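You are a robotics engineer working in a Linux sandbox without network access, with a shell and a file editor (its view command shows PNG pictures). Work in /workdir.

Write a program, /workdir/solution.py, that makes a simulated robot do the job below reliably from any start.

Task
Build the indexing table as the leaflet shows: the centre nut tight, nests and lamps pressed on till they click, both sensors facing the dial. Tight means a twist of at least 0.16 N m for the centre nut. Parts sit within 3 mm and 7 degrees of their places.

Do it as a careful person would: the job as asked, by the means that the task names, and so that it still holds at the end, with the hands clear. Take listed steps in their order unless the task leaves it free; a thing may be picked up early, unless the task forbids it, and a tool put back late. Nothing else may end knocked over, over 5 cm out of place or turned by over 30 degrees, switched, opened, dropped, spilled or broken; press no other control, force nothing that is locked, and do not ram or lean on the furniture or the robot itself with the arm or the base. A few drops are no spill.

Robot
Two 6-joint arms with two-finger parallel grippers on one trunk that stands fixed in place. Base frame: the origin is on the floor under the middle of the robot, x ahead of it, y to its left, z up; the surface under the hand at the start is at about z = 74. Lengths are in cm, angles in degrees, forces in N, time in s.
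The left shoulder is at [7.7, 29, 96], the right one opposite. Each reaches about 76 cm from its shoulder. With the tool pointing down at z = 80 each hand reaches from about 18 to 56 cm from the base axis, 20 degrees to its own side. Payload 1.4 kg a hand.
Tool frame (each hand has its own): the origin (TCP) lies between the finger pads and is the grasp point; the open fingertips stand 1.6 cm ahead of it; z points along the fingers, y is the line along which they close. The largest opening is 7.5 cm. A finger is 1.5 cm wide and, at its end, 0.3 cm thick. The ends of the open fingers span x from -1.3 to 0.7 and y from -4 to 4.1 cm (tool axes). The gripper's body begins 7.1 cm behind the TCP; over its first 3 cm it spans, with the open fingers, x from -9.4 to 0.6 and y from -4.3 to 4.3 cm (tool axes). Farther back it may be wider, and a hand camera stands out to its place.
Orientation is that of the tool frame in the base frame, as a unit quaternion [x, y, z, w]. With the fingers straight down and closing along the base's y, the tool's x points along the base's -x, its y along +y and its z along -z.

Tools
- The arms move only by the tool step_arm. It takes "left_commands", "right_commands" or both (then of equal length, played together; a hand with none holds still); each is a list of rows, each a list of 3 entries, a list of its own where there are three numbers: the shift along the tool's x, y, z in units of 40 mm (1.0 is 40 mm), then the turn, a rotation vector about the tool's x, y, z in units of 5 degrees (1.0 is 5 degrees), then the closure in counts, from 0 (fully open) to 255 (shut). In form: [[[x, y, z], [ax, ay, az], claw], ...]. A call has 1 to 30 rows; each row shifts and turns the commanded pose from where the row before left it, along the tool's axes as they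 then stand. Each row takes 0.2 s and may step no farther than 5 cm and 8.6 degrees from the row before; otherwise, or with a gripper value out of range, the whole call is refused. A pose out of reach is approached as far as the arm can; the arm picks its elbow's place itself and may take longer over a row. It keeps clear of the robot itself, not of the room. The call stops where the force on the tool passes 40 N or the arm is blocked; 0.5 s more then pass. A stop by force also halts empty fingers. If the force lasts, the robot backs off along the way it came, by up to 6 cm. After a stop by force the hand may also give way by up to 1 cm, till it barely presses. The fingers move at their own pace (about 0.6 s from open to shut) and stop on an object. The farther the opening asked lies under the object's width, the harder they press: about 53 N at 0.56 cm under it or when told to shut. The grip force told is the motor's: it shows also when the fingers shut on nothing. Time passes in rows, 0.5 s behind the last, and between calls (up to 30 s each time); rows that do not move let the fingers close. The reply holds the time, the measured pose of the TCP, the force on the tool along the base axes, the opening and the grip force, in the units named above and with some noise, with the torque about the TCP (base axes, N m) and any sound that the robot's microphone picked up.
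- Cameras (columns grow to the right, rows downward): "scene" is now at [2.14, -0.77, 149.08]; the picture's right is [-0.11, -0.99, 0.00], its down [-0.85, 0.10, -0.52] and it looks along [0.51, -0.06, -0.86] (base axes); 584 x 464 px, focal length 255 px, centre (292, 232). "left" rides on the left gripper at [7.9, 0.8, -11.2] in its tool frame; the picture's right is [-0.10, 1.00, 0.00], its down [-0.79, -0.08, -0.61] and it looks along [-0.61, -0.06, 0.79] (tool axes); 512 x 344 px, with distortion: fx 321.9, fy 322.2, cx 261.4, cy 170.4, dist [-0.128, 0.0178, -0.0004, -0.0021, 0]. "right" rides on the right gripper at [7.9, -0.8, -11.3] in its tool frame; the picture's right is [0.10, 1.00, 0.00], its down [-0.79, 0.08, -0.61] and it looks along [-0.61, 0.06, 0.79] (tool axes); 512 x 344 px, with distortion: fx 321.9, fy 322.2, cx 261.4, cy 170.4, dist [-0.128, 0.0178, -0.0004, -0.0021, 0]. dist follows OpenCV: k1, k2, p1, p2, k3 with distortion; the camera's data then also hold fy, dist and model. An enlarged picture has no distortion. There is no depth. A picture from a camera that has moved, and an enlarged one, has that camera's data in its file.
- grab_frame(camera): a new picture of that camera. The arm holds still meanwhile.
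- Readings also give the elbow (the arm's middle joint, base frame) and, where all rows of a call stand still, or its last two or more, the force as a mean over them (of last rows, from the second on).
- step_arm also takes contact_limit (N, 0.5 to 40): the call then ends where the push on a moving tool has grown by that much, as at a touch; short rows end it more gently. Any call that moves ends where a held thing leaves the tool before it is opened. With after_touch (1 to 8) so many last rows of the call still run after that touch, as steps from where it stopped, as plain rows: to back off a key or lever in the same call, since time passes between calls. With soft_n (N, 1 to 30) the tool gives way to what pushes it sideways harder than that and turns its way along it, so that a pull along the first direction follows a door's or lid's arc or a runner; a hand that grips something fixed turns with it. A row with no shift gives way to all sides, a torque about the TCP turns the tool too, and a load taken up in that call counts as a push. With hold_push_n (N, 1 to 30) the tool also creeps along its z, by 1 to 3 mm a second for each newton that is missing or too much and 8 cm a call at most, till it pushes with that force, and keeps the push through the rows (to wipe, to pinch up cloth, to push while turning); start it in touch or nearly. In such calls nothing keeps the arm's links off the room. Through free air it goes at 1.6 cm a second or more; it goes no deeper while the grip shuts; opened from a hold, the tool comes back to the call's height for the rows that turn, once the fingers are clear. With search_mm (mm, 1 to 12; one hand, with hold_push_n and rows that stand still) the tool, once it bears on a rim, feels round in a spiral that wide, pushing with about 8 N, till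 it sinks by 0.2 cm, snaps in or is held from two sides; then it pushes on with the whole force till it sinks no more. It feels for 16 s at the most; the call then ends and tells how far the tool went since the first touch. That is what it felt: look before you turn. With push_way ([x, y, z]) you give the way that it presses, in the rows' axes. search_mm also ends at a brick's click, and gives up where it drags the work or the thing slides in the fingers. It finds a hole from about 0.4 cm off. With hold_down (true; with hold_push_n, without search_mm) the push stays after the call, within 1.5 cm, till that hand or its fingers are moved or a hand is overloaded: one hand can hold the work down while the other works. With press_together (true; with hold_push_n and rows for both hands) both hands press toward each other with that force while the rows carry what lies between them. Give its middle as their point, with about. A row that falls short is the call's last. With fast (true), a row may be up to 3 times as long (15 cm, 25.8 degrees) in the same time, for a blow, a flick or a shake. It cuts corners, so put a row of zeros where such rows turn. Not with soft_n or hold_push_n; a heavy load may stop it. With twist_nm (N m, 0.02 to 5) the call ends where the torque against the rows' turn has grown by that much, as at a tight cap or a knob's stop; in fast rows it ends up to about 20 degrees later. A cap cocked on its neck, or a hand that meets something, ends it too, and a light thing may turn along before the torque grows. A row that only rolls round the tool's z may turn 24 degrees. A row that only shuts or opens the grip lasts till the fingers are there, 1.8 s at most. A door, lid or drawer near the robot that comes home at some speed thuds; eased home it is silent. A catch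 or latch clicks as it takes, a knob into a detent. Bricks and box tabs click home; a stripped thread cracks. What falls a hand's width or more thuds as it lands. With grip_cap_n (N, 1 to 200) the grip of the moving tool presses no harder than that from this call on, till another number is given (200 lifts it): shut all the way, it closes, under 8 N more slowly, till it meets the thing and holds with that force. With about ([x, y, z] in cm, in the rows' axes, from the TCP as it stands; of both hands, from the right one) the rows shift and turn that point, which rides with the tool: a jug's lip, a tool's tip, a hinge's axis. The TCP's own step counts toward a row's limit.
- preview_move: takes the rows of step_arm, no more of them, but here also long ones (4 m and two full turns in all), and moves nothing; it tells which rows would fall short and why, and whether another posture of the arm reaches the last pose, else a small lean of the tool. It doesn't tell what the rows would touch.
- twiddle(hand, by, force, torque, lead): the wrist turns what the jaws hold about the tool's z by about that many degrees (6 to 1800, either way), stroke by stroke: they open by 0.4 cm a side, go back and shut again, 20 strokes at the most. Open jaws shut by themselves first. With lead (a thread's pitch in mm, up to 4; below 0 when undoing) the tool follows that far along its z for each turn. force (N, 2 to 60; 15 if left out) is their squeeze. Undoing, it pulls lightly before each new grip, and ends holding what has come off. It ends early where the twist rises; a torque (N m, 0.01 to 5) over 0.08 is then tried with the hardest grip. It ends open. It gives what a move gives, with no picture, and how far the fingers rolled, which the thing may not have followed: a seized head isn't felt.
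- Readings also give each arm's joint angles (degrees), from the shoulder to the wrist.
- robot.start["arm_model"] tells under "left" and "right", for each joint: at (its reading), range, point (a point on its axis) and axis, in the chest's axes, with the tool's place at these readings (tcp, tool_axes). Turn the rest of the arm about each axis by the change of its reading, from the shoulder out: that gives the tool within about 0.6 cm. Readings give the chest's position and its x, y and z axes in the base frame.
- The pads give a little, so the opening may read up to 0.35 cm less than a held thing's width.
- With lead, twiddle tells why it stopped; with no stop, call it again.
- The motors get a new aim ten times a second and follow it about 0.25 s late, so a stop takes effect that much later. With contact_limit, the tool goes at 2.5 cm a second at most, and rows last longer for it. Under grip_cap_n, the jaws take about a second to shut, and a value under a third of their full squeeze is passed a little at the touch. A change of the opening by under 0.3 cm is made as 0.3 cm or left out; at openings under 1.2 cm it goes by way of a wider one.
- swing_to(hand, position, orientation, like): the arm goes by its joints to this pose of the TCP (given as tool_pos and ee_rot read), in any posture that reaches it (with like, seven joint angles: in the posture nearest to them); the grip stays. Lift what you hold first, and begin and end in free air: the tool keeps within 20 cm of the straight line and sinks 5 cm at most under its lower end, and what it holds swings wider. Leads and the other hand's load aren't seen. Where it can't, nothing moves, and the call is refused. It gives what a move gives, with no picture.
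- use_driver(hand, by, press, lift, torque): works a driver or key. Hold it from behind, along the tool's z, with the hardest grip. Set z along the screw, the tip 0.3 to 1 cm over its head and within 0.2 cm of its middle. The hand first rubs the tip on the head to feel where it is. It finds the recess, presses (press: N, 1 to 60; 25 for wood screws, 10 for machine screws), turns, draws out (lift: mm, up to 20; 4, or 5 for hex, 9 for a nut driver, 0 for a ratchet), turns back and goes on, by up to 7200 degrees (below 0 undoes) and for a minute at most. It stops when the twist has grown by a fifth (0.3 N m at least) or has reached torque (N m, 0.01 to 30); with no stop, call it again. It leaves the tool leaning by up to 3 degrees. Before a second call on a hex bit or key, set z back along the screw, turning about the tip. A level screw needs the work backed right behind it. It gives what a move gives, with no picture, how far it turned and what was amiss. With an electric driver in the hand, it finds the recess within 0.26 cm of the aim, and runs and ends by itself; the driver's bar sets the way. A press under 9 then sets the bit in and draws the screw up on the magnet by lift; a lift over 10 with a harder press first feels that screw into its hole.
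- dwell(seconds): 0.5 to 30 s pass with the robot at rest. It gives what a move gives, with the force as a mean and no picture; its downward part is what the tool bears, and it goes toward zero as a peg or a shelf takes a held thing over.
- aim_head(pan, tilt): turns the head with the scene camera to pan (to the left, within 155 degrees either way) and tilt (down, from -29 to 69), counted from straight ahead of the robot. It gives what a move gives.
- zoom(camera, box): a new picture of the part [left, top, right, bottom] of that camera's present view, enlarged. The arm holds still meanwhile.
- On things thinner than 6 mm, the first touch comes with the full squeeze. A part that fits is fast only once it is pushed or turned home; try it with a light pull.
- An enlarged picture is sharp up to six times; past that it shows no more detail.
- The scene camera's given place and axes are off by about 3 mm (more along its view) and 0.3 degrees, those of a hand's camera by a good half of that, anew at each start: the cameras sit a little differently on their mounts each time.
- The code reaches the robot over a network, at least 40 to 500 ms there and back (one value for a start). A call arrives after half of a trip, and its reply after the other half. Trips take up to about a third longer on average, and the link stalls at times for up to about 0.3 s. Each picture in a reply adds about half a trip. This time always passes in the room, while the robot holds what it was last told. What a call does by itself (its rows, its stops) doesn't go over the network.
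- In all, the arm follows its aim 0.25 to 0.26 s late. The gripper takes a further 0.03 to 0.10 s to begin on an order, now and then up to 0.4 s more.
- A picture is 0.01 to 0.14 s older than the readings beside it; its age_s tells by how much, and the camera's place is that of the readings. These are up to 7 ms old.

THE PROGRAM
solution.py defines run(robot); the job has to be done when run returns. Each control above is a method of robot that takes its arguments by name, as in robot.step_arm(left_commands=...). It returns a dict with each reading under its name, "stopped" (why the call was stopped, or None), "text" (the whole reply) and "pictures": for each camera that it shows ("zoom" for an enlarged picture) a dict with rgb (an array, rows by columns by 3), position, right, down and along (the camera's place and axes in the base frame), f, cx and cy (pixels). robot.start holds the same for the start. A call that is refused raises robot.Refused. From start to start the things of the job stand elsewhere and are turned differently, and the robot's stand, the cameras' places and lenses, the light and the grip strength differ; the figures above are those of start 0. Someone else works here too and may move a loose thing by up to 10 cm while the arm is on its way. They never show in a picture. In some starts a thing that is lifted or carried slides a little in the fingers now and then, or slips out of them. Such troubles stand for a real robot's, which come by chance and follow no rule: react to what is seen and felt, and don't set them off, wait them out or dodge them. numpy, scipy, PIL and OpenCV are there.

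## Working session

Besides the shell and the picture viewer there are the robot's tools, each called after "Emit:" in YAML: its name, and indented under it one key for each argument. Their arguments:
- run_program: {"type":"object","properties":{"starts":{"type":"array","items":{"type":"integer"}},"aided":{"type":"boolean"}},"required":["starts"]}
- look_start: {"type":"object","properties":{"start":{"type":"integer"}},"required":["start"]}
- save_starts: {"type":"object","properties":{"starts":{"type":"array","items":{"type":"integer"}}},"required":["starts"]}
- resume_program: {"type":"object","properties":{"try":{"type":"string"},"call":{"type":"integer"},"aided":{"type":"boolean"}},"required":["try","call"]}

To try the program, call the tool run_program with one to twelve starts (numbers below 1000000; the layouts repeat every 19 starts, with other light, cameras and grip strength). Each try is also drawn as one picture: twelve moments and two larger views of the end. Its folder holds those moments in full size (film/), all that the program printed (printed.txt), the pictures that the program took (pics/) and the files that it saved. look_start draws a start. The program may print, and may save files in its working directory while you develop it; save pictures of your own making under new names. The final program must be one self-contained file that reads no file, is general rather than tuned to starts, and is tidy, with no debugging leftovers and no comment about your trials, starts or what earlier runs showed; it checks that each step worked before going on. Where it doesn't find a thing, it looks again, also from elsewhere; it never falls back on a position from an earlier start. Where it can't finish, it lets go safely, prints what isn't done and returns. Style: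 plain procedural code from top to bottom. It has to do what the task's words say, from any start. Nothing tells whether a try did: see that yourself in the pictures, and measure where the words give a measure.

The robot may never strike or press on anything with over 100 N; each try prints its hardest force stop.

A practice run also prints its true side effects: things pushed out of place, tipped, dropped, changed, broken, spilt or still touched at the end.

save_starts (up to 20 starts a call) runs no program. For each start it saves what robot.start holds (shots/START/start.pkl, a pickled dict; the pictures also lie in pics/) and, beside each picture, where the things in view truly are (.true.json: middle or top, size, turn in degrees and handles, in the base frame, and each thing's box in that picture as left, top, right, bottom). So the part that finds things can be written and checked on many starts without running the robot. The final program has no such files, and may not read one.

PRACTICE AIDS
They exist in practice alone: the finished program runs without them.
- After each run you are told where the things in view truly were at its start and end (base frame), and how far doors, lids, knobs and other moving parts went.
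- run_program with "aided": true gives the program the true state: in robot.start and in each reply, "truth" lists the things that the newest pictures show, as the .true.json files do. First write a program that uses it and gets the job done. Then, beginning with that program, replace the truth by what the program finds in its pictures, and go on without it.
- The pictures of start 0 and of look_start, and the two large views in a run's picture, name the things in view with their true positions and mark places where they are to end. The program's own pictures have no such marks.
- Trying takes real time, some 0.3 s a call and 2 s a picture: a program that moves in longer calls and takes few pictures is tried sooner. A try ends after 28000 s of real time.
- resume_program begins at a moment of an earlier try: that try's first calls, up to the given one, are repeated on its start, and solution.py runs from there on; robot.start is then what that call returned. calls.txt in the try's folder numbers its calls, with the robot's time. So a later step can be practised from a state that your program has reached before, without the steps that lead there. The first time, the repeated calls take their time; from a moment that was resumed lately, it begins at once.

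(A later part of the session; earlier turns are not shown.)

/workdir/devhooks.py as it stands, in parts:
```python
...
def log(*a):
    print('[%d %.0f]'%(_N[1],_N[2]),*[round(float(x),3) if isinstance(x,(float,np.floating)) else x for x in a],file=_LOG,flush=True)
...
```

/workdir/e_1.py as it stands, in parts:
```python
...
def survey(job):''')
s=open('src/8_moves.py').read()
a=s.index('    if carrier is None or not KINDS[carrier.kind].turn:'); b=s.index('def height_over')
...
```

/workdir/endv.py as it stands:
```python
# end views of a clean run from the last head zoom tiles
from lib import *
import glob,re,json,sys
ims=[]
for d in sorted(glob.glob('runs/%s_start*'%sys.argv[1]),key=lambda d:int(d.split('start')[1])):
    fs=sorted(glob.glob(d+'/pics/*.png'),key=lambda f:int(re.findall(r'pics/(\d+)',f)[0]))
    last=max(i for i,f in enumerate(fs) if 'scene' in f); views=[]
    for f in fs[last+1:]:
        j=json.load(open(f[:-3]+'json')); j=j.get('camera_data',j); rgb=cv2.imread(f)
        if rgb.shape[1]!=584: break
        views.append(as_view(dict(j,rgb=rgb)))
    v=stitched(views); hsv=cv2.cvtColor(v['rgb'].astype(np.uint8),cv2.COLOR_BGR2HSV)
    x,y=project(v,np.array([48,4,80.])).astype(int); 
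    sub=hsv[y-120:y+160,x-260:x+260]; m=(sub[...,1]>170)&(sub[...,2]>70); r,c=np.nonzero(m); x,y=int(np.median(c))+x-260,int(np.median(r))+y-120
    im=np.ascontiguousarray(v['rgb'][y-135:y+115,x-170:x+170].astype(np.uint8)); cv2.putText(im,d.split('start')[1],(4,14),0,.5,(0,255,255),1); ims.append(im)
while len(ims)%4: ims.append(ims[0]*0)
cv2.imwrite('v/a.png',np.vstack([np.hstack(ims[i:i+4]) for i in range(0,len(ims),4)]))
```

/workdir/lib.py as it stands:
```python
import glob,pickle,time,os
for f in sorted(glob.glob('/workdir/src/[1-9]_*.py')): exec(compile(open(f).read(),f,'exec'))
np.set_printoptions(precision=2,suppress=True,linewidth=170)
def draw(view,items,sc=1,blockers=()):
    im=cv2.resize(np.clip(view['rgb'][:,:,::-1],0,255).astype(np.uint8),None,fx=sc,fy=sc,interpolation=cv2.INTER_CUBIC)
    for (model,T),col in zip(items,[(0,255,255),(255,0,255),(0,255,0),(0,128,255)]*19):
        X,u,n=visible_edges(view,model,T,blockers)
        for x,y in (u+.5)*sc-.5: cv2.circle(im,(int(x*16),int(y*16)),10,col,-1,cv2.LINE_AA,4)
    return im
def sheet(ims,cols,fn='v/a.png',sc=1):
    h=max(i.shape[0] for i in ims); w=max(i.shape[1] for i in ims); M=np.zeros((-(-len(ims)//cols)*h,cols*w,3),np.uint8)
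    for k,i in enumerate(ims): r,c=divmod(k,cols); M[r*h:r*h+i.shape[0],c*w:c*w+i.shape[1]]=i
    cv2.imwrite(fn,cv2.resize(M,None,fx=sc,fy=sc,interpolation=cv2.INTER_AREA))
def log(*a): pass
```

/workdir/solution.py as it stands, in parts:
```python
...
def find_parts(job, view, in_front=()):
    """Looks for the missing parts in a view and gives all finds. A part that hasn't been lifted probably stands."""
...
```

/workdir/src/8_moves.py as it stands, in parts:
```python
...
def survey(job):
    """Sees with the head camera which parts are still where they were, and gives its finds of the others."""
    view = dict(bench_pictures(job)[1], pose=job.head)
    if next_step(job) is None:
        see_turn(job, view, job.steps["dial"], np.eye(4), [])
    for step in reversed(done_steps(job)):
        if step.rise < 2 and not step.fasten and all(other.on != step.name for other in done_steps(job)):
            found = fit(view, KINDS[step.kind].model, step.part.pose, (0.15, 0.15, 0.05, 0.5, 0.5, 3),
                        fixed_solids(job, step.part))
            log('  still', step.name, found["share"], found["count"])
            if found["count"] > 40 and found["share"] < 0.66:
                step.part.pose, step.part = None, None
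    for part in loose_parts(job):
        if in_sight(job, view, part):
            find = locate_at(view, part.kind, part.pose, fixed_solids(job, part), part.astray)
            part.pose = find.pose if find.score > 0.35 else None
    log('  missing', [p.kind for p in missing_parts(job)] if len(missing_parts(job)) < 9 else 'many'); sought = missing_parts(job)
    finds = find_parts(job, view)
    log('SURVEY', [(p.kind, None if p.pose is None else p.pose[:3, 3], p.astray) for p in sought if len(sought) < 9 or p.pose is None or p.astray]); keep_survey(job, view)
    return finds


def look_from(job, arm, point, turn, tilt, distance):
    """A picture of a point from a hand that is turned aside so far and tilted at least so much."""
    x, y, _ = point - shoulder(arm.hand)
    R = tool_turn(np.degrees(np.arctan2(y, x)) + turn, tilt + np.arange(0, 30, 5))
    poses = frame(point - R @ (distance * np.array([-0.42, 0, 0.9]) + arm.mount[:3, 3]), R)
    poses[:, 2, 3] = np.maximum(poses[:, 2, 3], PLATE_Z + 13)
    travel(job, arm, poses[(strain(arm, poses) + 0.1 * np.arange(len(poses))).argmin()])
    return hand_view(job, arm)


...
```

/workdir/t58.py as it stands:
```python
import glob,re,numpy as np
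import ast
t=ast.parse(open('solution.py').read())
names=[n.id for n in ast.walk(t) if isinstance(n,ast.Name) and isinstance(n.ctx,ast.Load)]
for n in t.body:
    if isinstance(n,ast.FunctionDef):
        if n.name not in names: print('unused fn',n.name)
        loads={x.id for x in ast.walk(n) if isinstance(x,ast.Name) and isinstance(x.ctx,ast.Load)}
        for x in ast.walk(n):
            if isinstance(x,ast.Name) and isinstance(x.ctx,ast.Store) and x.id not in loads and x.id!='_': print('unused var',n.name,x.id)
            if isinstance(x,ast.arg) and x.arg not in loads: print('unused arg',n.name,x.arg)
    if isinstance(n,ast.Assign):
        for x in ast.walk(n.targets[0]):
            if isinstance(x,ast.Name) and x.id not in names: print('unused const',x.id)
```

Emit:
run_program:
  starts: [308,309,310,311,312,313,315,316,317,318,319,320]

```text
start 308: the program ran to its end; ended at 1376 s after 1038 calls; force stops 0; side effects: none; picture: runs/051_start308/film.png
truly, at the start (base frame, cm): short bush middle [34.0, 9.3, 74.6], turned 178.0 degrees; tall bush middle [32.3, -3.1, 74.9], turned 53.0 degrees; drive crank middle [56.5, -50.6, 75.4], turned -19.0 degrees; star wheel middle [62.5, 39.8, 75.8], turned 61.0 degrees; dial plate middle [47.5, 17.6, 75.1], turned 178.0 degrees; red workpiece middle [60.1, -26.3, 75.2], turned 1.0 degrees; yellow workpiece middle [54.6, -31.1, 75.2], turned -68.0 degrees; green workpiece middle [50.9, -41.0, 75.2], turned -4.0 degrees; blue workpiece middle [36.8, -44.6, 75.2], turned -94.0 degrees; sensor post middle [40.2, 33.0, 77.6], turned -54.0 degrees; light sensor middle [34.7, 18.0, 75.4], turned 59.0 degrees; sensor post middle [35.0, 40.2, 77.6], turned 111.0 degrees; light sensor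 middle [41.0, 44.9, 75.4], turned 65.0 degrees; centre nut middle [63.5, -6.3, 74.8], turned -130.0 degrees; dial nest middle [65.1, 2.2, 74.9], turned 96.0 degrees; dial nest middle [43.3, -48.0, 74.9], turned -142.0 degrees
truly, at the end (base frame, cm): short bush middle [46.0, -10.0, 77.2], turned -53.0 degrees; tall bush middle [46.0, -3.0, 77.5], turned -32.0 degrees; drive crank middle [46.0, -11.0, 79.2], turned -90.0 degrees; star wheel middle [46.0, -3.0, 80.2], turned 0.0 degrees; dial plate middle [46.0, -3.0, 82.1], turned -179.0 degrees; red workpiece middle [40.6, -3.1, 83.9], turned -38.0 degrees; yellow workpiece middle [46.1, -8.4, 83.9], turned -58.0 degrees; green workpiece middle [51.4, -3.0, 83.9], turned -63.0 degrees; blue workpiece middle [46.0, 2.4, 83.9], turned -119.0 degrees; sensor post middle [55.6, -3.0, 80.2], turned 0.0 degrees; light sensor middle [45.9, 6.2, 84.2], turned 0.0 degrees; sensor post middle [46.0, 6.6, 80.2], turned 90.0 degrees; light sensor middle [55.1, -3.0, 84.2], turned -90.0 degrees; centre nut middle [46.0, -3.0, 84.1], turned -61.0 degrees; dial nest middle [40.6, -3.1, 82.6], turned -53.0 degrees; dial nest middle [51.4, -2.9, 82.6], turned -177.0 degrees
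star wheel: it isn't where it was
The indexing table is built.

start 309: the program ran to its end; ended at 1637 s after 1143 calls; force stops 0; side effects: none; picture: runs/051_start309/film.png
truly, at the start (base frame, cm): short bush middle [34.3, -13.0, 74.6], turned 39.0 degrees; tall bush middle [37.5, 18.3, 74.9], turned -6.0 degrees; drive crank middle [33.7, -28.7, 75.4], turned -89.0 degrees; star wheel middle [37.5, 29.9, 75.8], turned -140.0 degrees; dial plate middle [58.3, 45.2, 75.1], turned 14.0 degrees; red workpiece middle [58.8, -27.6, 75.2], turned 70.0 degrees; yellow workpiece middle [43.2, -35.9, 75.2], turned 5.0 degrees; green workpiece middle [64.6, -14.0, 75.2], turned -93.0 degrees; blue workpiece middle [42.5, -49.1, 75.2], turned 24.0 degrees; sensor post middle [37.6, 46.8, 77.6], turned 44.0 degrees; light sensor middle [35.3, 41.1, 75.4], turned -49.0 degrees; sensor post middle [48.1, 30.0, 77.6], turned -61.0 degrees; light sensor middle [54.2, 20.2, 75.4], turned -102.0 degrees; centre nut middle [43.8, 42.2, 74.8], turned 142.0 degrees; dial nest middle [43.8, -42.1, 74.9], turned 117.0 degrees; dial nest middle [50.9, -33.9, 74.9], turned 145.0 degrees
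truly, at the end (base frame, cm): short bush middle [46.0, -5.0, 77.2], turned -10.0 degrees; tall bush middle [46.0, 2.0, 77.5], turned -120.0 degrees; drive crank middle [46.0, -6.0, 79.2], turned -90.0 degrees; star wheel middle [46.0, 2.0, 80.2], turned 180.0 degrees; dial plate middle [46.0, 2.0, 82.1], turned 1.0 degrees; red workpiece middle [40.7, 1.9, 83.9], turned 40.0 degrees; yellow workpiece middle [46.1, -3.4, 83.9], turned -51.0 degrees; green workpiece middle [51.4, 2.1, 83.9], turned -92.0 degrees; blue workpiece middle [46.0, 7.4, 83.9], turned -11.0 degrees; light sensor middle [55.1, 2.0, 84.2], turned -91.0 degrees; sensor post middle [46.0, 11.6, 80.2], turned -90.0 degrees; light sensor middle [46.0, 11.2, 84.2], turned 0.0 degrees; centre nut middle [46.0, 2.0, 84.1], turned 161.0 degrees; dial nest middle [51.4, 2.1, 82.6], turned -164.0 degrees; dial nest middle [46.0, 7.4, 82.6], turned -109.0 degrees; dial nest middle [40.6, 2.0, 82.6], turned 97.0 degrees
crank: it isn't where it was
far sensor: it slipped out of the fingers
The indexing table is built.

start 310: the program ran to its end; ended at 1570 s after 1126 calls; force stops 0; side effects: none; picture: runs/051_start310/film.png
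truly, at the start (base frame, cm): short bush middle [33.1, -18.0, 74.6], turned 91.0 degrees; tall bush middle [33.9, 6.9, 74.9], turned -50.0 degrees; drive crank middle [38.6, -57.1, 75.4], turned 58.0 degrees; star wheel middle [38.2, 16.6, 75.8], turned -76.0 degrees; dial plate middle [53.8, 20.1, 75.1], turned -173.0 degrees; red workpiece middle [49.0, -43.9, 75.2], turned -79.0 degrees; yellow workpiece middle [38.9, -39.6, 75.2], turned -14.0 degrees; green workpiece middle [69.3, -45.3, 75.2], turned 101.0 degrees; blue workpiece middle [32.1, -43.5, 75.2], turned 18.0 degrees; sensor post middle [38.7, 29.5, 77.6], turned -54.0 degrees; light sensor middle [43.0, 44.3, 75.4], turned 8.0 degrees; sensor post middle [54.3, 38.9, 77.6], turned -3.0 degrees; light sensor middle [62.1, 6.1, 75.4], turned -103.0 degrees; centre nut middle [31.6, -0.1, 74.8], turned -174.0 degrees; dial nest middle [31.5, -33.8, 74.9], turned -133.0 degrees; dial nest middle [40.8, -30.3, 74.9], turned 66.0 degrees
truly, at the end (base frame, cm): tall bush middle [46.0, -8.0, 77.5], turned 124.0 degrees; drive crank middle [46.0, -16.0, 79.2], turned -90.0 degrees; star wheel middle [46.0, -8.0, 80.2], turned -90.0 degrees; dial plate middle [46.0, -8.0, 82.1], turned 180.0 degrees; red workpiece middle [40.6, -8.0, 83.9], turned -92.0 degrees; yellow workpiece middle [46.0, -13.4, 83.9], turned -34.0 degrees; green workpiece middle [51.4, -8.1, 83.9], turned 100.0 degrees; blue workpiece middle [46.0, -2.7, 83.9], turned -34.0 degrees; sensor post middle [46.0, 1.6, 80.2], turned -90.0 degrees; light sensor middle [55.1, -8.0, 84.2], turned -88.0 degrees; sensor post middle [55.6, -8.0, 80.2], turned 2.0 degrees; light sensor middle [46.0, 1.2, 84.2], turned 0.0 degrees; centre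 nut middle [46.0, -8.0, 84.1], turned 146.0 degrees; dial nest middle [46.0, -2.6, 82.6], turned -27.0 degrees; dial nest middle [51.4, -8.0, 82.6], turned 141.0 degrees; dial nest middle [46.0, -13.4, 82.6], turned 103.0 degrees
star wheel: it slipped out of the fingers
The indexing table is built.

start 311: the program ran to its end; ended at 1578 s after 1146 calls; force stops 0; side effects: none; picture: runs/051_start311/film.png
truly, at the start (base frame, cm): short bush middle [62.8, -21.2, 74.6], turned -5.0 degrees; tall bush middle [48.5, 46.2, 74.9], turned 120.0 degrees; drive crank middle [34.7, -27.3, 75.4], turned -38.0 degrees; star wheel middle [60.8, 18.5, 75.8], turned -140.0 degrees; dial plate middle [64.8, 36.7, 75.1], turned -30.0 degrees; red workpiece middle [55.5, -45.6, 75.2], turned -148.0 degrees; yellow workpiece middle [32.0, -41.0, 75.2], turned 109.0 degrees; green workpiece middle [38.3, -46.6, 75.2], turned 141.0 degrees; blue workpiece middle [60.2, -35.9, 75.2], turned -28.0 degrees; sensor post middle [36.9, 30.2, 77.6], turned 13.0 degrees; light sensor middle [34.3, 41.1, 75.4], turned 116.0 degrees; sensor post middle [45.6, 17.2, 77.6], turned 44.0 degrees; light sensor middle [48.3, 32.2, 75.4], turned 170.0 degrees; centre nut middle [39.2, 49.4, 74.8], turned 14.0 degrees; dial nest middle [54.7, -20.3, 74.9], turned 168.0 degrees; dial nest middle [47.6, -48.0, 74.9], turned -164.0 degrees
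truly, at the end (base frame, cm): tall bush middle [46.0, 2.0, 77.5], turned -165.0 degrees; drive crank middle [46.0, -6.0, 79.2], turned -90.0 degrees; dial plate middle [46.0, 2.0, 82.1], turned -89.0 degrees; red workpiece middle [40.7, 1.9, 83.9], turned -137.0 degrees; yellow workpiece middle [46.1, -3.4, 83.9], turned 62.0 degrees; green workpiece middle [51.4, 2.1, 83.9], turned 97.0 degrees; blue workpiece middle [45.9, 7.4, 83.9], turned -10.0 degrees; sensor post middle [55.6, 2.0, 80.2], turned 90.0 degrees; light sensor middle [46.0, 11.1, 84.2], turned 0.0 degrees; sensor post middle [46.0, 11.6, 80.2], turned -180.0 degrees; light sensor middle [55.2, 2.0, 84.2], turned -90.0 degrees; centre nut middle [46.0, 2.0, 84.1], turned -6.0 degrees; dial nest middle [40.6, 1.9, 82.6], turned -160.0 degrees; dial nest middle [45.9, 7.4, 82.6], turned -153.0 degrees; dial nest middle [46.1, -3.4, 82.6], turned 21.0 degrees; dial nest middle [51.4, 2.1, 82.6], turned 62.0 degrees
star wheel: it slipped out of the fingers
far post: it slipped out of the fingers
far post: it slipped out of the fingers
The indexing table is built.

start 312: the program ran to its end; ended at 1333 s after 981 calls; force stops 0; side effects: none; picture: runs/051_start312/film.png
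truly, at the start (base frame, cm): short bush middle [31.3, 1.0, 74.6], turned -121.0 degrees; tall bush middle [31.9, -7.8, 74.9], turned -52.0 degrees; drive crank middle [35.3, -41.1, 75.4], turned -112.0 degrees; star wheel middle [35.7, 26.9, 75.8], turned 13.0 degrees; dial plate middle [53.5, 29.0, 75.1], turned -82.0 degrees; red workpiece middle [54.6, -28.1, 75.2], turned -84.0 degrees; yellow workpiece middle [39.7, -26.0, 75.2], turned -140.0 degrees; green workpiece middle [32.1, -21.4, 75.2], turned 100.0 degrees; blue workpiece middle [65.9, -47.1, 75.2], turned 86.0 degrees; sensor post middle [37.0, 44.2, 77.6], turned 77.0 degrees; light sensor middle [35.4, 36.5, 75.4], turned 98.0 degrees; sensor post middle [42.4, 40.9, 77.6], turned 138.0 degrees; light sensor middle [41.7, 50.2, 75.4], turned -78.0 degrees; dial nest middle [54.8, -22.3, 74.9], turned 78.0 degrees; dial nest middle [43.9, -19.3, 74.9], turned -40.0 degrees; dial nest middle [32.3, -28.2, 74.9], turned 108.0 degrees
truly, at the end (base frame, cm): short bush middle [46.0, -5.0, 77.2], turned -176.0 degrees; tall bush middle [46.0, 2.0, 77.5], turned -8.0 degrees; drive crank middle [46.0, -6.0, 79.2], turned -90.0 degrees; star wheel middle [46.0, 2.0, 80.2], turned 0.0 degrees; dial plate middle [46.0, 2.0, 82.1], turned 0.0 degrees; red workpiece middle [40.6, 2.0, 83.9], turned -134.0 degrees; yellow workpiece middle [46.0, -3.4, 83.9], turned 151.0 degrees; green workpiece middle [51.4, 2.0, 83.9], turned 98.0 degrees; blue workpiece middle [46.1, 7.4, 83.9], turned 177.0 degrees; sensor post middle [46.0, 11.6, 80.2], turned -180.0 degrees; light sensor middle [46.0, 11.2, 84.2], turned 0.0 degrees; sensor post middle [55.6, 2.0, 80.2], turned -180.0 degrees; light sensor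 middle [55.1, 2.0, 84.2], turned -90.0 degrees; centre nut middle [46.0, 2.0, 84.1], turned -28.0 degrees; dial nest middle [51.4, 2.0, 82.6], turned 142.0 degrees; dial nest middle [40.6, 2.0, 82.6], turned -50.0 degrees
The indexing table is built.

start 313: the program ran to its end; ended at 1952 s after 1101 calls; force stops 0; side effects: none; picture: runs/051_start313/film.png
truly, at the start (base frame, cm): short bush middle [50.0, -51.8, 74.6], turned 142.0 degrees; tall bush middle [31.1, 2.3, 74.9], turned 6.0 degrees; drive crank middle [30.7, -21.2, 75.4], turned -136.0 degrees; star wheel middle [31.9, 14.2, 75.8], turned 83.0 degrees; dial plate middle [54.0, 22.6, 75.1], turned -160.0 degrees; red workpiece middle [32.3, -39.8, 75.2], turned -116.0 degrees; yellow workpiece middle [41.1, -49.3, 75.2], turned -32.0 degrees; green workpiece middle [33.9, -10.1, 75.2], turned -136.0 degrees; blue workpiece middle [39.3, -35.8, 75.2], turned 45.0 degrees; sensor post middle [43.1, 43.3, 77.6], turned 78.0 degrees; light sensor middle [62.3, 44.7, 75.4], turned -113.0 degrees; sensor post middle [40.6, 20.0, 77.6], turned 122.0 degrees; light sensor middle [67.7, 0.4, 75.4], turned -106.0 degrees; centre nut middle [61.5, 4.4, 74.8], turned -110.0 degrees; dial nest middle [67.1, -37.1, 74.9], turned -125.0 degrees; dial nest middle [32.9, -32.4, 74.9], turned 26.0 degrees
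truly, at the end (base frame, cm): tall bush middle [46.0, -3.0, 77.5], turned -18.0 degrees; drive crank middle [46.0, -11.0, 79.2], turned -90.0 degrees; star wheel middle [46.0, -3.0, 80.2], turned -91.0 degrees; dial plate middle [46.0, -3.0, 82.1], turned -90.0 degrees; red workpiece middle [40.6, -3.1, 83.9], turned 63.0 degrees; yellow workpiece middle [46.0, -8.4, 83.9], turned -21.0 degrees; green workpiece middle [51.4, -3.0, 83.9], turned -137.0 degrees; blue workpiece middle [46.0, 2.3, 83.9], turned -109.0 degrees; sensor post middle [46.0, 6.6, 80.2], turned -90.0 degrees; light sensor middle [55.2, -3.0, 84.2], turned -90.0 degrees; sensor post middle [55.6, -3.0, 80.2], turned 90.0 degrees; light sensor middle [46.0, 6.2, 84.2], turned 0.0 degrees; centre nut middle [46.0, -3.0, 84.1], turned -80.0 degrees; dial nest middle [40.6, -3.0, 82.6], turned -161.0 degrees; dial nest middle [46.0, 2.4, 82.6], turned 31.0 degrees; dial nest middle [46.0, -8.4, 82.6], turned 140.0 degrees
crank: it isn't where it was
The indexing table is built.

start 315: the program ran to its end; ended at 1539 s after 1053 calls; force stops 0; side effects: none; picture: runs/051_start315/film.png
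truly, at the start (base frame, cm): short bush middle [43.5, -19.5, 74.6], turned 153.0 degrees; tall bush middle [62.8, -1.2, 74.9], turned 15.0 degrees; drive crank middle [34.4, -31.2, 75.4], turned 15.0 degrees; star wheel middle [38.5, 21.8, 75.8], turned 89.0 degrees; dial plate middle [54.7, 27.7, 75.1], turned -39.0 degrees; red workpiece middle [46.7, -45.8, 75.2], turned -170.0 degrees; yellow workpiece middle [39.8, -40.5, 75.2], turned 173.0 degrees; green workpiece middle [56.7, -45.9, 75.2], turned 173.0 degrees; blue workpiece middle [61.2, -26.8, 75.2], turned 124.0 degrees; sensor post middle [30.4, 14.6, 77.6], turned 162.0 degrees; light sensor middle [64.0, 47.4, 75.4], turned 156.0 degrees; sensor post middle [32.9, 48.2, 77.6], turned 53.0 degrees; light sensor middle [50.7, 47.1, 75.4], turned -135.0 degrees; centre nut middle [37.2, 34.0, 74.8], turned -82.0 degrees; dial nest middle [61.2, -34.0, 74.9], turned 117.0 degrees; dial nest middle [31.3, -8.6, 74.9], turned -134.0 degrees
truly, at the end (base frame, cm): short bush middle [46.0, -5.0, 77.2], turned 34.0 degrees; tall bush middle [46.0, 2.0, 77.5], turned 16.0 degrees; drive crank middle [46.0, -6.0, 79.2], turned -90.0 degrees; star wheel middle [46.0, 2.0, 80.2], turned 90.0 degrees; dial plate middle [46.0, 2.0, 82.1], turned 0.0 degrees; red workpiece middle [40.6, 2.0, 83.9], turned 120.0 degrees; yellow workpiece middle [46.0, -3.5, 83.9], turned 123.0 degrees; green workpiece middle [51.4, 2.0, 83.9], turned 175.0 degrees; blue workpiece middle [46.1, 7.4, 83.9], turned 129.0 degrees; sensor post middle [46.0, 11.6, 80.2], turned 90.0 degrees; light sensor middle [46.0, 11.2, 84.2], turned 0.0 degrees; light sensor middle [55.1, 2.0, 84.2], turned -89.0 degrees; centre nut middle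 [46.0, 2.0, 84.1], turned -112.0 degrees; dial nest middle [51.4, 2.0, 82.6], turned 176.0 degrees; dial nest middle [46.0, 7.4, 82.6], turned 113.0 degrees; dial nest middle [46.0, -3.4, 82.6], turned -87.0 degrees
left post: it slipped out of the fingers
The indexing table is built.

start 316: the program ran to its end; ended at 1702 s after 1058 calls; force stops 0; side effects: none; picture: runs/051_start316/film.png
truly, at the start (base frame, cm): short bush middle [52.4, -29.2, 74.6], turned -20.0 degrees; tall bush middle [48.5, 40.7, 74.9], turned 51.0 degrees; drive crank middle [51.5, -48.7, 75.4], turned 150.0 degrees; star wheel middle [69.4, 44.6, 75.8], turned -176.0 degrees; dial plate middle [54.0, 23.5, 75.1], turned -158.0 degrees; red workpiece middle [30.6, -26.8, 75.2], turned 171.0 degrees; yellow workpiece middle [31.0, -13.9, 75.2], turned -132.0 degrees; sensor post middle [37.7, 24.8, 77.6], turned -41.0 degrees; light sensor middle [70.6, 30.4, 75.4], turned 138.0 degrees; sensor post middle [42.7, 38.9, 77.6], turned 84.0 degrees; light sensor middle [47.8, 48.8, 75.4], turned -20.0 degrees; centre nut middle [33.1, 12.5, 74.8], turned 32.0 degrees; dial nest middle [44.7, -23.8, 74.9], turned 64.0 degrees; dial nest middle [33.2, -45.5, 74.9], turned 116.0 degrees; dial nest middle [63.7, -0.2, 74.9], turned 114.0 degrees; dial nest middle [37.0, -38.2, 74.9], turned -147.0 degrees
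truly, at the end (base frame, cm): tall bush middle [46.0, 2.0, 77.5], turned 54.0 degrees; drive crank middle [46.0, -6.0, 79.2], turned -90.0 degrees; star wheel middle [46.0, 2.0, 80.2], turned -180.0 degrees; dial plate middle [46.0, 2.0, 82.1], turned -180.0 degrees; red workpiece middle [40.7, 2.0, 83.9], turned 63.0 degrees; yellow workpiece middle [46.1, -3.4, 83.9], turned 140.0 degrees; green workpiece middle [51.4, 2.0, 83.9], turned -64.0 degrees; blue workpiece middle [46.0, 7.4, 83.9], turned 111.0 degrees; sensor post middle [55.6, 2.0, 80.2], turned -90.0 degrees; light sensor middle [46.0, 11.2, 84.2], turned 0.0 degrees; sensor post middle [46.0, 11.6, 80.2], turned -180.0 degrees; light sensor middle [55.2, 2.0, 84.2], turned -90.0 degrees; centre nut middle [46.0, 2.0, 84.1], turned 72.0 degrees; dial nest middle [46.0, -3.4, 82.6], turned 5.0 degrees; dial nest middle [46.0, 7.4, 82.6], turned -149.0 degrees; dial nest middle [40.6, 2.0, 82.6], turned -26.0 degrees
tall bush: it isn't where it was
The indexing table is built.

start 317: the program ran to its end; ended at 2159 s after 1148 calls; force stops 0; side effects: none; picture: runs/051_start317/film.png
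truly, at the start (base frame, cm): short bush middle [59.7, -23.4, 74.6], turned 17.0 degrees; tall bush middle [39.3, 49.5, 74.9], turned -65.0 degrees; drive crank middle [73.4, -18.3, 75.4], turned -36.0 degrees; star wheel middle [40.6, 57.9, 75.8], turned 165.0 degrees; dial plate middle [55.9, 37.3, 75.1], turned 139.0 degrees; red workpiece middle [40.4, -8.6, 75.2], turned -50.0 degrees; yellow workpiece middle [70.6, -35.8, 75.2], turned 157.0 degrees; green workpiece middle [64.3, 13.8, 75.2], turned -130.0 degrees; blue workpiece middle [32.7, -19.9, 75.2], turned 144.0 degrees; sensor post middle [57.1, 58.7, 77.6], turned -92.0 degrees; light sensor middle [51.2, 53.8, 75.4], turned -16.0 degrees; sensor post middle [34.3, 32.6, 77.6], turned -158.0 degrees; light sensor middle [34.7, 40.4, 75.4], turned 109.0 degrees; centre nut middle [33.4, 10.3, 74.8], turned 126.0 degrees; dial nest middle [47.7, -16.4, 74.9], turned -160.0 degrees; dial nest middle [45.6, -31.1, 74.9], turned -63.0 degrees
truly, at the end (base frame, cm): short bush middle [46.0, 5.0, 77.2], turned 22.0 degrees; tall bush middle [46.0, 12.0, 77.5], turned 85.0 degrees; drive crank middle [46.0, 4.0, 79.2], turned -90.0 degrees; star wheel middle [46.0, 12.0, 80.2], turned -90.0 degrees; dial plate middle [46.0, 12.0, 82.1], turned -90.0 degrees; red workpiece middle [40.7, 11.9, 83.9], turned -45.0 degrees; yellow workpiece middle [46.1, 6.6, 83.9], turned 169.0 degrees; green workpiece middle [51.4, 12.0, 83.9], turned -131.0 degrees; blue workpiece middle [46.0, 17.4, 83.9], turned -127.0 degrees; sensor post middle [46.0, 21.6, 80.2], turned 179.0 degrees; light sensor middle [55.1, 12.0, 84.2], turned -90.0 degrees; sensor post middle [55.6, 12.0, 80.2], turned -90.0 degrees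; light sensor middle [46.0, 21.1, 84.2], turned -1.0 degrees; centre nut middle [46.0, 12.0, 84.1], turned -75.0 degrees; dial nest middle [51.4, 12.0, 82.6], turned -160.0 degrees; dial nest middle [40.6, 12.0, 82.6], turned 18.0 degrees
red workpiece: it slipped out of the fingers
The indexing table is built.

start 318: the program ran to its end; ended at 1855 s after 1039 calls; force stops 0; side effects: none; picture: runs/051_start318/film.png
truly, at the start (base frame, cm): short bush middle [58.5, -23.3, 74.6], turned -75.0 degrees; tall bush middle [30.3, -2.2, 74.9], turned -41.0 degrees; drive crank middle [47.3, -25.4, 75.4], turned -6.0 degrees; star wheel middle [36.0, 36.0, 75.8], turned -74.0 degrees; dial plate middle [51.4, 34.5, 75.1], turned 0.0 degrees; red workpiece middle [70.8, -17.1, 75.2], turned -170.0 degrees; yellow workpiece middle [46.9, -12.8, 75.2], turned 138.0 degrees; green workpiece middle [65.6, 3.1, 75.2], turned -15.0 degrees; blue workpiece middle [51.4, -38.7, 75.2], turned -6.0 degrees; sensor post middle [41.6, 55.0, 77.6], turned 84.0 degrees; light sensor middle [36.0, 55.8, 75.4], turned -52.0 degrees; sensor post middle [31.0, 48.0, 77.6], turned 19.0 degrees; light sensor middle [66.3, 53.5, 75.4], turned 82.0 degrees; centre nut middle [62.1, 27.7, 74.8], turned -96.0 degrees; dial nest middle [58.6, -16.6, 74.9], turned 161.0 degrees; dial nest middle [62.3, 12.0, 74.9], turned 175.0 degrees
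truly, at the end (base frame, cm): drive crank middle [46.0, 4.0, 79.2], turned -90.0 degrees; star wheel middle [46.0, 12.0, 80.2], turned -90.0 degrees; dial plate middle [46.0, 12.0, 82.1], turned 179.0 degrees; red workpiece middle [40.7, 12.0, 83.9], turned -131.0 degrees; yellow workpiece middle [46.0, 6.6, 83.9], turned 48.0 degrees; green workpiece middle [51.4, 11.9, 83.9], turned -17.0 degrees; blue workpiece middle [46.1, 17.4, 83.9], turned 82.0 degrees; sensor post middle [55.6, 12.0, 80.2], turned 0.0 degrees; light sensor middle [55.1, 12.0, 84.2], turned -90.0 degrees; sensor post middle [46.0, 21.6, 80.2], turned 91.0 degrees; light sensor middle [46.0, 21.1, 84.2], turned 1.0 degrees; centre nut middle [46.0, 12.0, 84.1], turned -27.0 degrees; dial nest middle [46.0, 6.6, 82.6], turned -135.0 degrees; dial nest middle [40.6, 12.1, 82.6], turned -180.0 degrees; dial nest middle [46.1, 17.4, 82.6], turned -69.0 degrees; dial nest middle [51.4, 11.9, 82.6], turned -89.0 degrees
The indexing table is built.

start 319: the program ran to its end; ended at 1762 s after 1094 calls; force stops 0; side effects: none; picture: runs/051_start319/film.png
truly, at the start (base frame, cm): short bush middle [33.1, -18.6, 74.6], turned -138.0 degrees; tall bush middle [41.2, 43.3, 74.9], turned -98.0 degrees; drive crank middle [35.9, -28.4, 75.4], turned 28.0 degrees; star wheel middle [33.9, 27.1, 75.8], turned -155.0 degrees; dial plate middle [56.6, 25.1, 75.1], turned 175.0 degrees; red workpiece middle [55.2, -26.3, 75.2], turned 167.0 degrees; yellow workpiece middle [54.5, -34.8, 75.2], turned -81.0 degrees; green workpiece middle [48.9, -28.7, 75.2], turned 92.0 degrees; blue workpiece middle [38.1, -41.7, 75.2], turned 173.0 degrees; sensor post middle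 [35.1, 17.5, 77.6], turned 136.0 degrees; light sensor middle [44.8, 21.2, 75.4], turned 47.0 degrees; sensor post middle [43.3, 32.9, 77.6], turned -38.0 degrees; centre nut middle [33.0, 9.9, 74.8], turned -164.0 degrees; dial nest middle [61.9, -12.4, 74.9], turned -168.0 degrees; dial nest middle [32.8, -1.2, 74.9], turned -147.0 degrees; dial nest middle [52.8, -44.3, 74.9], turned 101.0 degrees
truly, at the end (base frame, cm): short bush middle [46.0, -5.0, 77.2], turned 162.0 degrees; drive crank middle [46.0, -6.0, 79.2], turned -90.0 degrees; star wheel middle [46.0, 2.0, 80.2], turned 180.0 degrees; dial plate middle [46.0, 2.0, 82.1], turned 179.0 degrees; red workpiece middle [40.6, 2.0, 83.9], turned -53.0 degrees; yellow workpiece middle [45.9, -3.4, 83.9], turned -171.0 degrees; green workpiece middle [51.4, 1.9, 83.9], turned 27.0 degrees; blue workpiece middle [46.1, 7.3, 83.9], turned 130.0 degrees; sensor post middle [55.6, 2.0, 80.2], turned 90.0 degrees; light sensor middle [46.0, 11.2, 84.2], turned 0.0 degrees; sensor post middle [46.0, 11.6, 80.2], turned -90.0 degrees; light sensor middle [55.1, 2.0, 84.2], turned -90.0 degrees; centre nut middle [46.0, 2.0, 84.1], turned -173.0 degrees; dial nest middle [40.6, 2.1, 82.6], turned 145.0 degrees; dial nest middle [46.1, 7.4, 82.6], turned 77.0 degrees; dial nest middle [45.9, -3.4, 82.6], turned -56.0 degrees
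tall bush: it isn't where it was
The indexing table is built.

start 320: the program ran to its end; ended at 1775 s after 1164 calls; force stops 0; side effects: none; picture: runs/051_start320/film.png
truly, at the start (base frame, cm): short bush middle [39.2, -14.2, 74.6], turned 106.0 degrees; tall bush middle [37.7, 12.8, 74.9], turned 161.0 degrees; drive crank middle [59.6, -34.2, 75.4], turned -101.0 degrees; star wheel middle [38.3, 32.4, 75.8], turned 39.0 degrees; dial plate middle [55.3, 36.1, 75.1], turned -94.0 degrees; red workpiece middle [46.3, -21.6, 75.2], turned 128.0 degrees; yellow workpiece middle [40.8, -26.1, 75.2], turned -174.0 degrees; green workpiece middle [50.1, -14.3, 75.2], turned -56.0 degrees; blue workpiece middle [42.5, -48.5, 75.2], turned -170.0 degrees; sensor post middle [40.2, 21.5, 77.6], turned -68.0 degrees; light sensor middle [68.8, 38.5, 75.4], turned 98.0 degrees; sensor post middle [70.5, 51.4, 77.6], turned -29.0 degrees; light sensor middle [41.9, 43.3, 75.4], turned -10.0 degrees; centre nut middle [55.2, 55.4, 74.8], turned -15.0 degrees; dial nest middle [36.6, -0.8, 74.9], turned -103.0 degrees; dial nest middle [67.8, -17.5, 74.9], turned 52.0 degrees
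truly, at the end (base frame, cm): tall bush middle [51.0, 7.0, 77.5], turned 40.0 degrees; drive crank middle [51.0, -1.0, 79.2], turned -90.0 degrees; star wheel middle [51.0, 7.0, 80.2], turned -1.0 degrees; dial plate middle [51.0, 7.0, 82.1], turned -91.0 degrees; red workpiece middle [45.6, 7.1, 83.9], turned 54.0 degrees; yellow workpiece middle [50.9, 1.5, 83.9], turned 111.0 degrees; green workpiece middle [56.4, 6.9, 83.9], turned -57.0 degrees; blue workpiece middle [51.1, 12.4, 83.9], turned 168.0 degrees; sensor post middle [60.6, 7.0, 80.2], turned 0.0 degrees; light sensor middle [51.0, 16.2, 84.2], turned 0.0 degrees; sensor post middle [51.0, 16.6, 80.2], turned 0.0 degrees; light sensor middle [60.2, 7.0, 84.2], turned -90.0 degrees; centre nut middle [51.0, 7.0, 84.1], turned -25.0 degrees; dial nest middle [51.1, 12.4, 82.6], turned 61.0 degrees; dial nest middle [50.9, 1.6, 82.6], turned 95.0 degrees; dial nest middle [45.6, 7.1, 82.6], turned -43.0 degrees
nest for green: it isn't where it was
The indexing table is built.
```

```bash
cd /workdir && python3 endv.py 051
```

```text
(no output)
```

View /workdir/v/a.png

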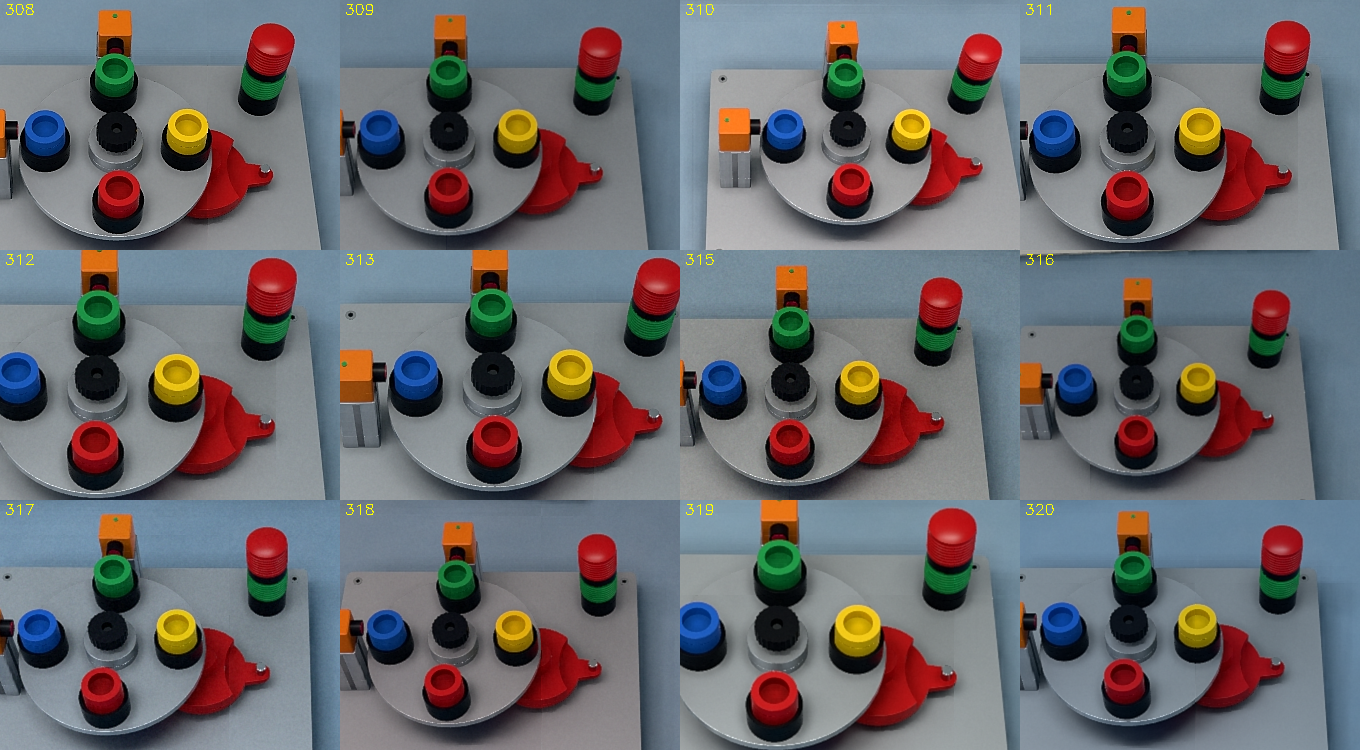

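```bash
cd /workdir && python3 - <<'EOF'
import re
s=open('src/8_moves.py').read()
a=s.index("    log('  missing'"); b=s.index("def look_from")
print(s[a:b])
s=s[:a]+"    return find_parts(job, view)\n\n\n"+s[b:]
open('src/8_moves.py','w').write(s)
EOF
python3 build.py && python3 t58.py; diff solution_051.py solution.py; python3 - <<'EOF'
import ast
t=ast.parse(open('/workdir/solution.py').read())
for f in ast.walk(t):
    if isinstance(f,ast.FunctionDef):
        b=f.body
        if len(b)>1 and isinstance(b[-1],ast.Return) and isinstance(b[-1].value,ast.Name) and isinstance(b[-2],ast.Assign) and getattr(b[-2].targets[0],'id',None)==b[-1].value.id: print('assign-return',f.name)
EOF
grep -nE "#" solution.py | grep -v -- "-------" | cut -c1-150; grep -niE "\b(trial|debug|earlier run|start [0-9]|layout|todo)\b" solution.py; cp solution.py solution_052.py; rm -rf src_052; cp -r src src_052
```

```text
    log('  missing', [p.kind for p in missing_parts(job)] if len(missing_parts(job)) < 9 else 'many'); sought = missing_parts(job)
    finds = find_parts(job, view)
    log('SURVEY', [(p.kind, None if p.pose is None else p.pose[:3, 3], p.astray) for p in sought if len(sought) < 9 or p.pose is None or p.astray]); keep_survey(job, view)
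    return finds



unused fn run
1496,1497c1496
<     finds = find_parts(job, view)
<     return finds
---
>     return find_parts(job, view)
792:FULL_STRETCH = 51.1    # from the shoulder to the wrist; beyond it the arm is too straight to be steered
794:STIFFNESS = np.radians([80, 80, 80, 10, 10, 10])            # N m for each degree that a joint is off its aim
795:FRICTION = np.array([0.18, 0.7, 0.4, 0.33, 0.27, 0.25])    # how far a moving joint trails its aim
797:SHAKE = np.r_[np.linspace(2.0, 0.45, 12) * (-1) ** np.arange(1, 13), 0]    # in units of friction
800:PAD = np.array([0.07, 0, 1.1])     # the middle of the fingertips' pads in the tool frame
802:# An arm's errors: six joint offsets, a shift of the shoulder, three sags, six of the camera's mount.
1127:# Grips: the tool's tilt, its slant to the side and its roll, how high the part is taken (0 to 1), and
1128:# how far short of its middle. Slanted grips reach behind the table, short ones to the far edge of the reach.
1138:FROM_THE_SIDE = np.abs(GRIP_TILTS) >= 70    # grips for a part that has fallen over
1141:JAW_PLAY = 1.6      # how much wider than a part the jaws stand while they go round it
1143:AWKWARD = 15        # the cost from which on a plan is a last resort
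1144:TALLEST = 7.2       # of the loose parts: an empty hand travels above them, wherever they stand
1709:# Where to aim at each try: off by so much in x and y, and turned by so much.
```

```bash
cd /workdir && cmp solution.py solution_052.py && echo same && wc -l solution.py && python3 -m py_compile solution.py && df -h . | tail -1
```

```text
same
2070 solution.py
/dev/vda        252G   48G   34G  60% /
```

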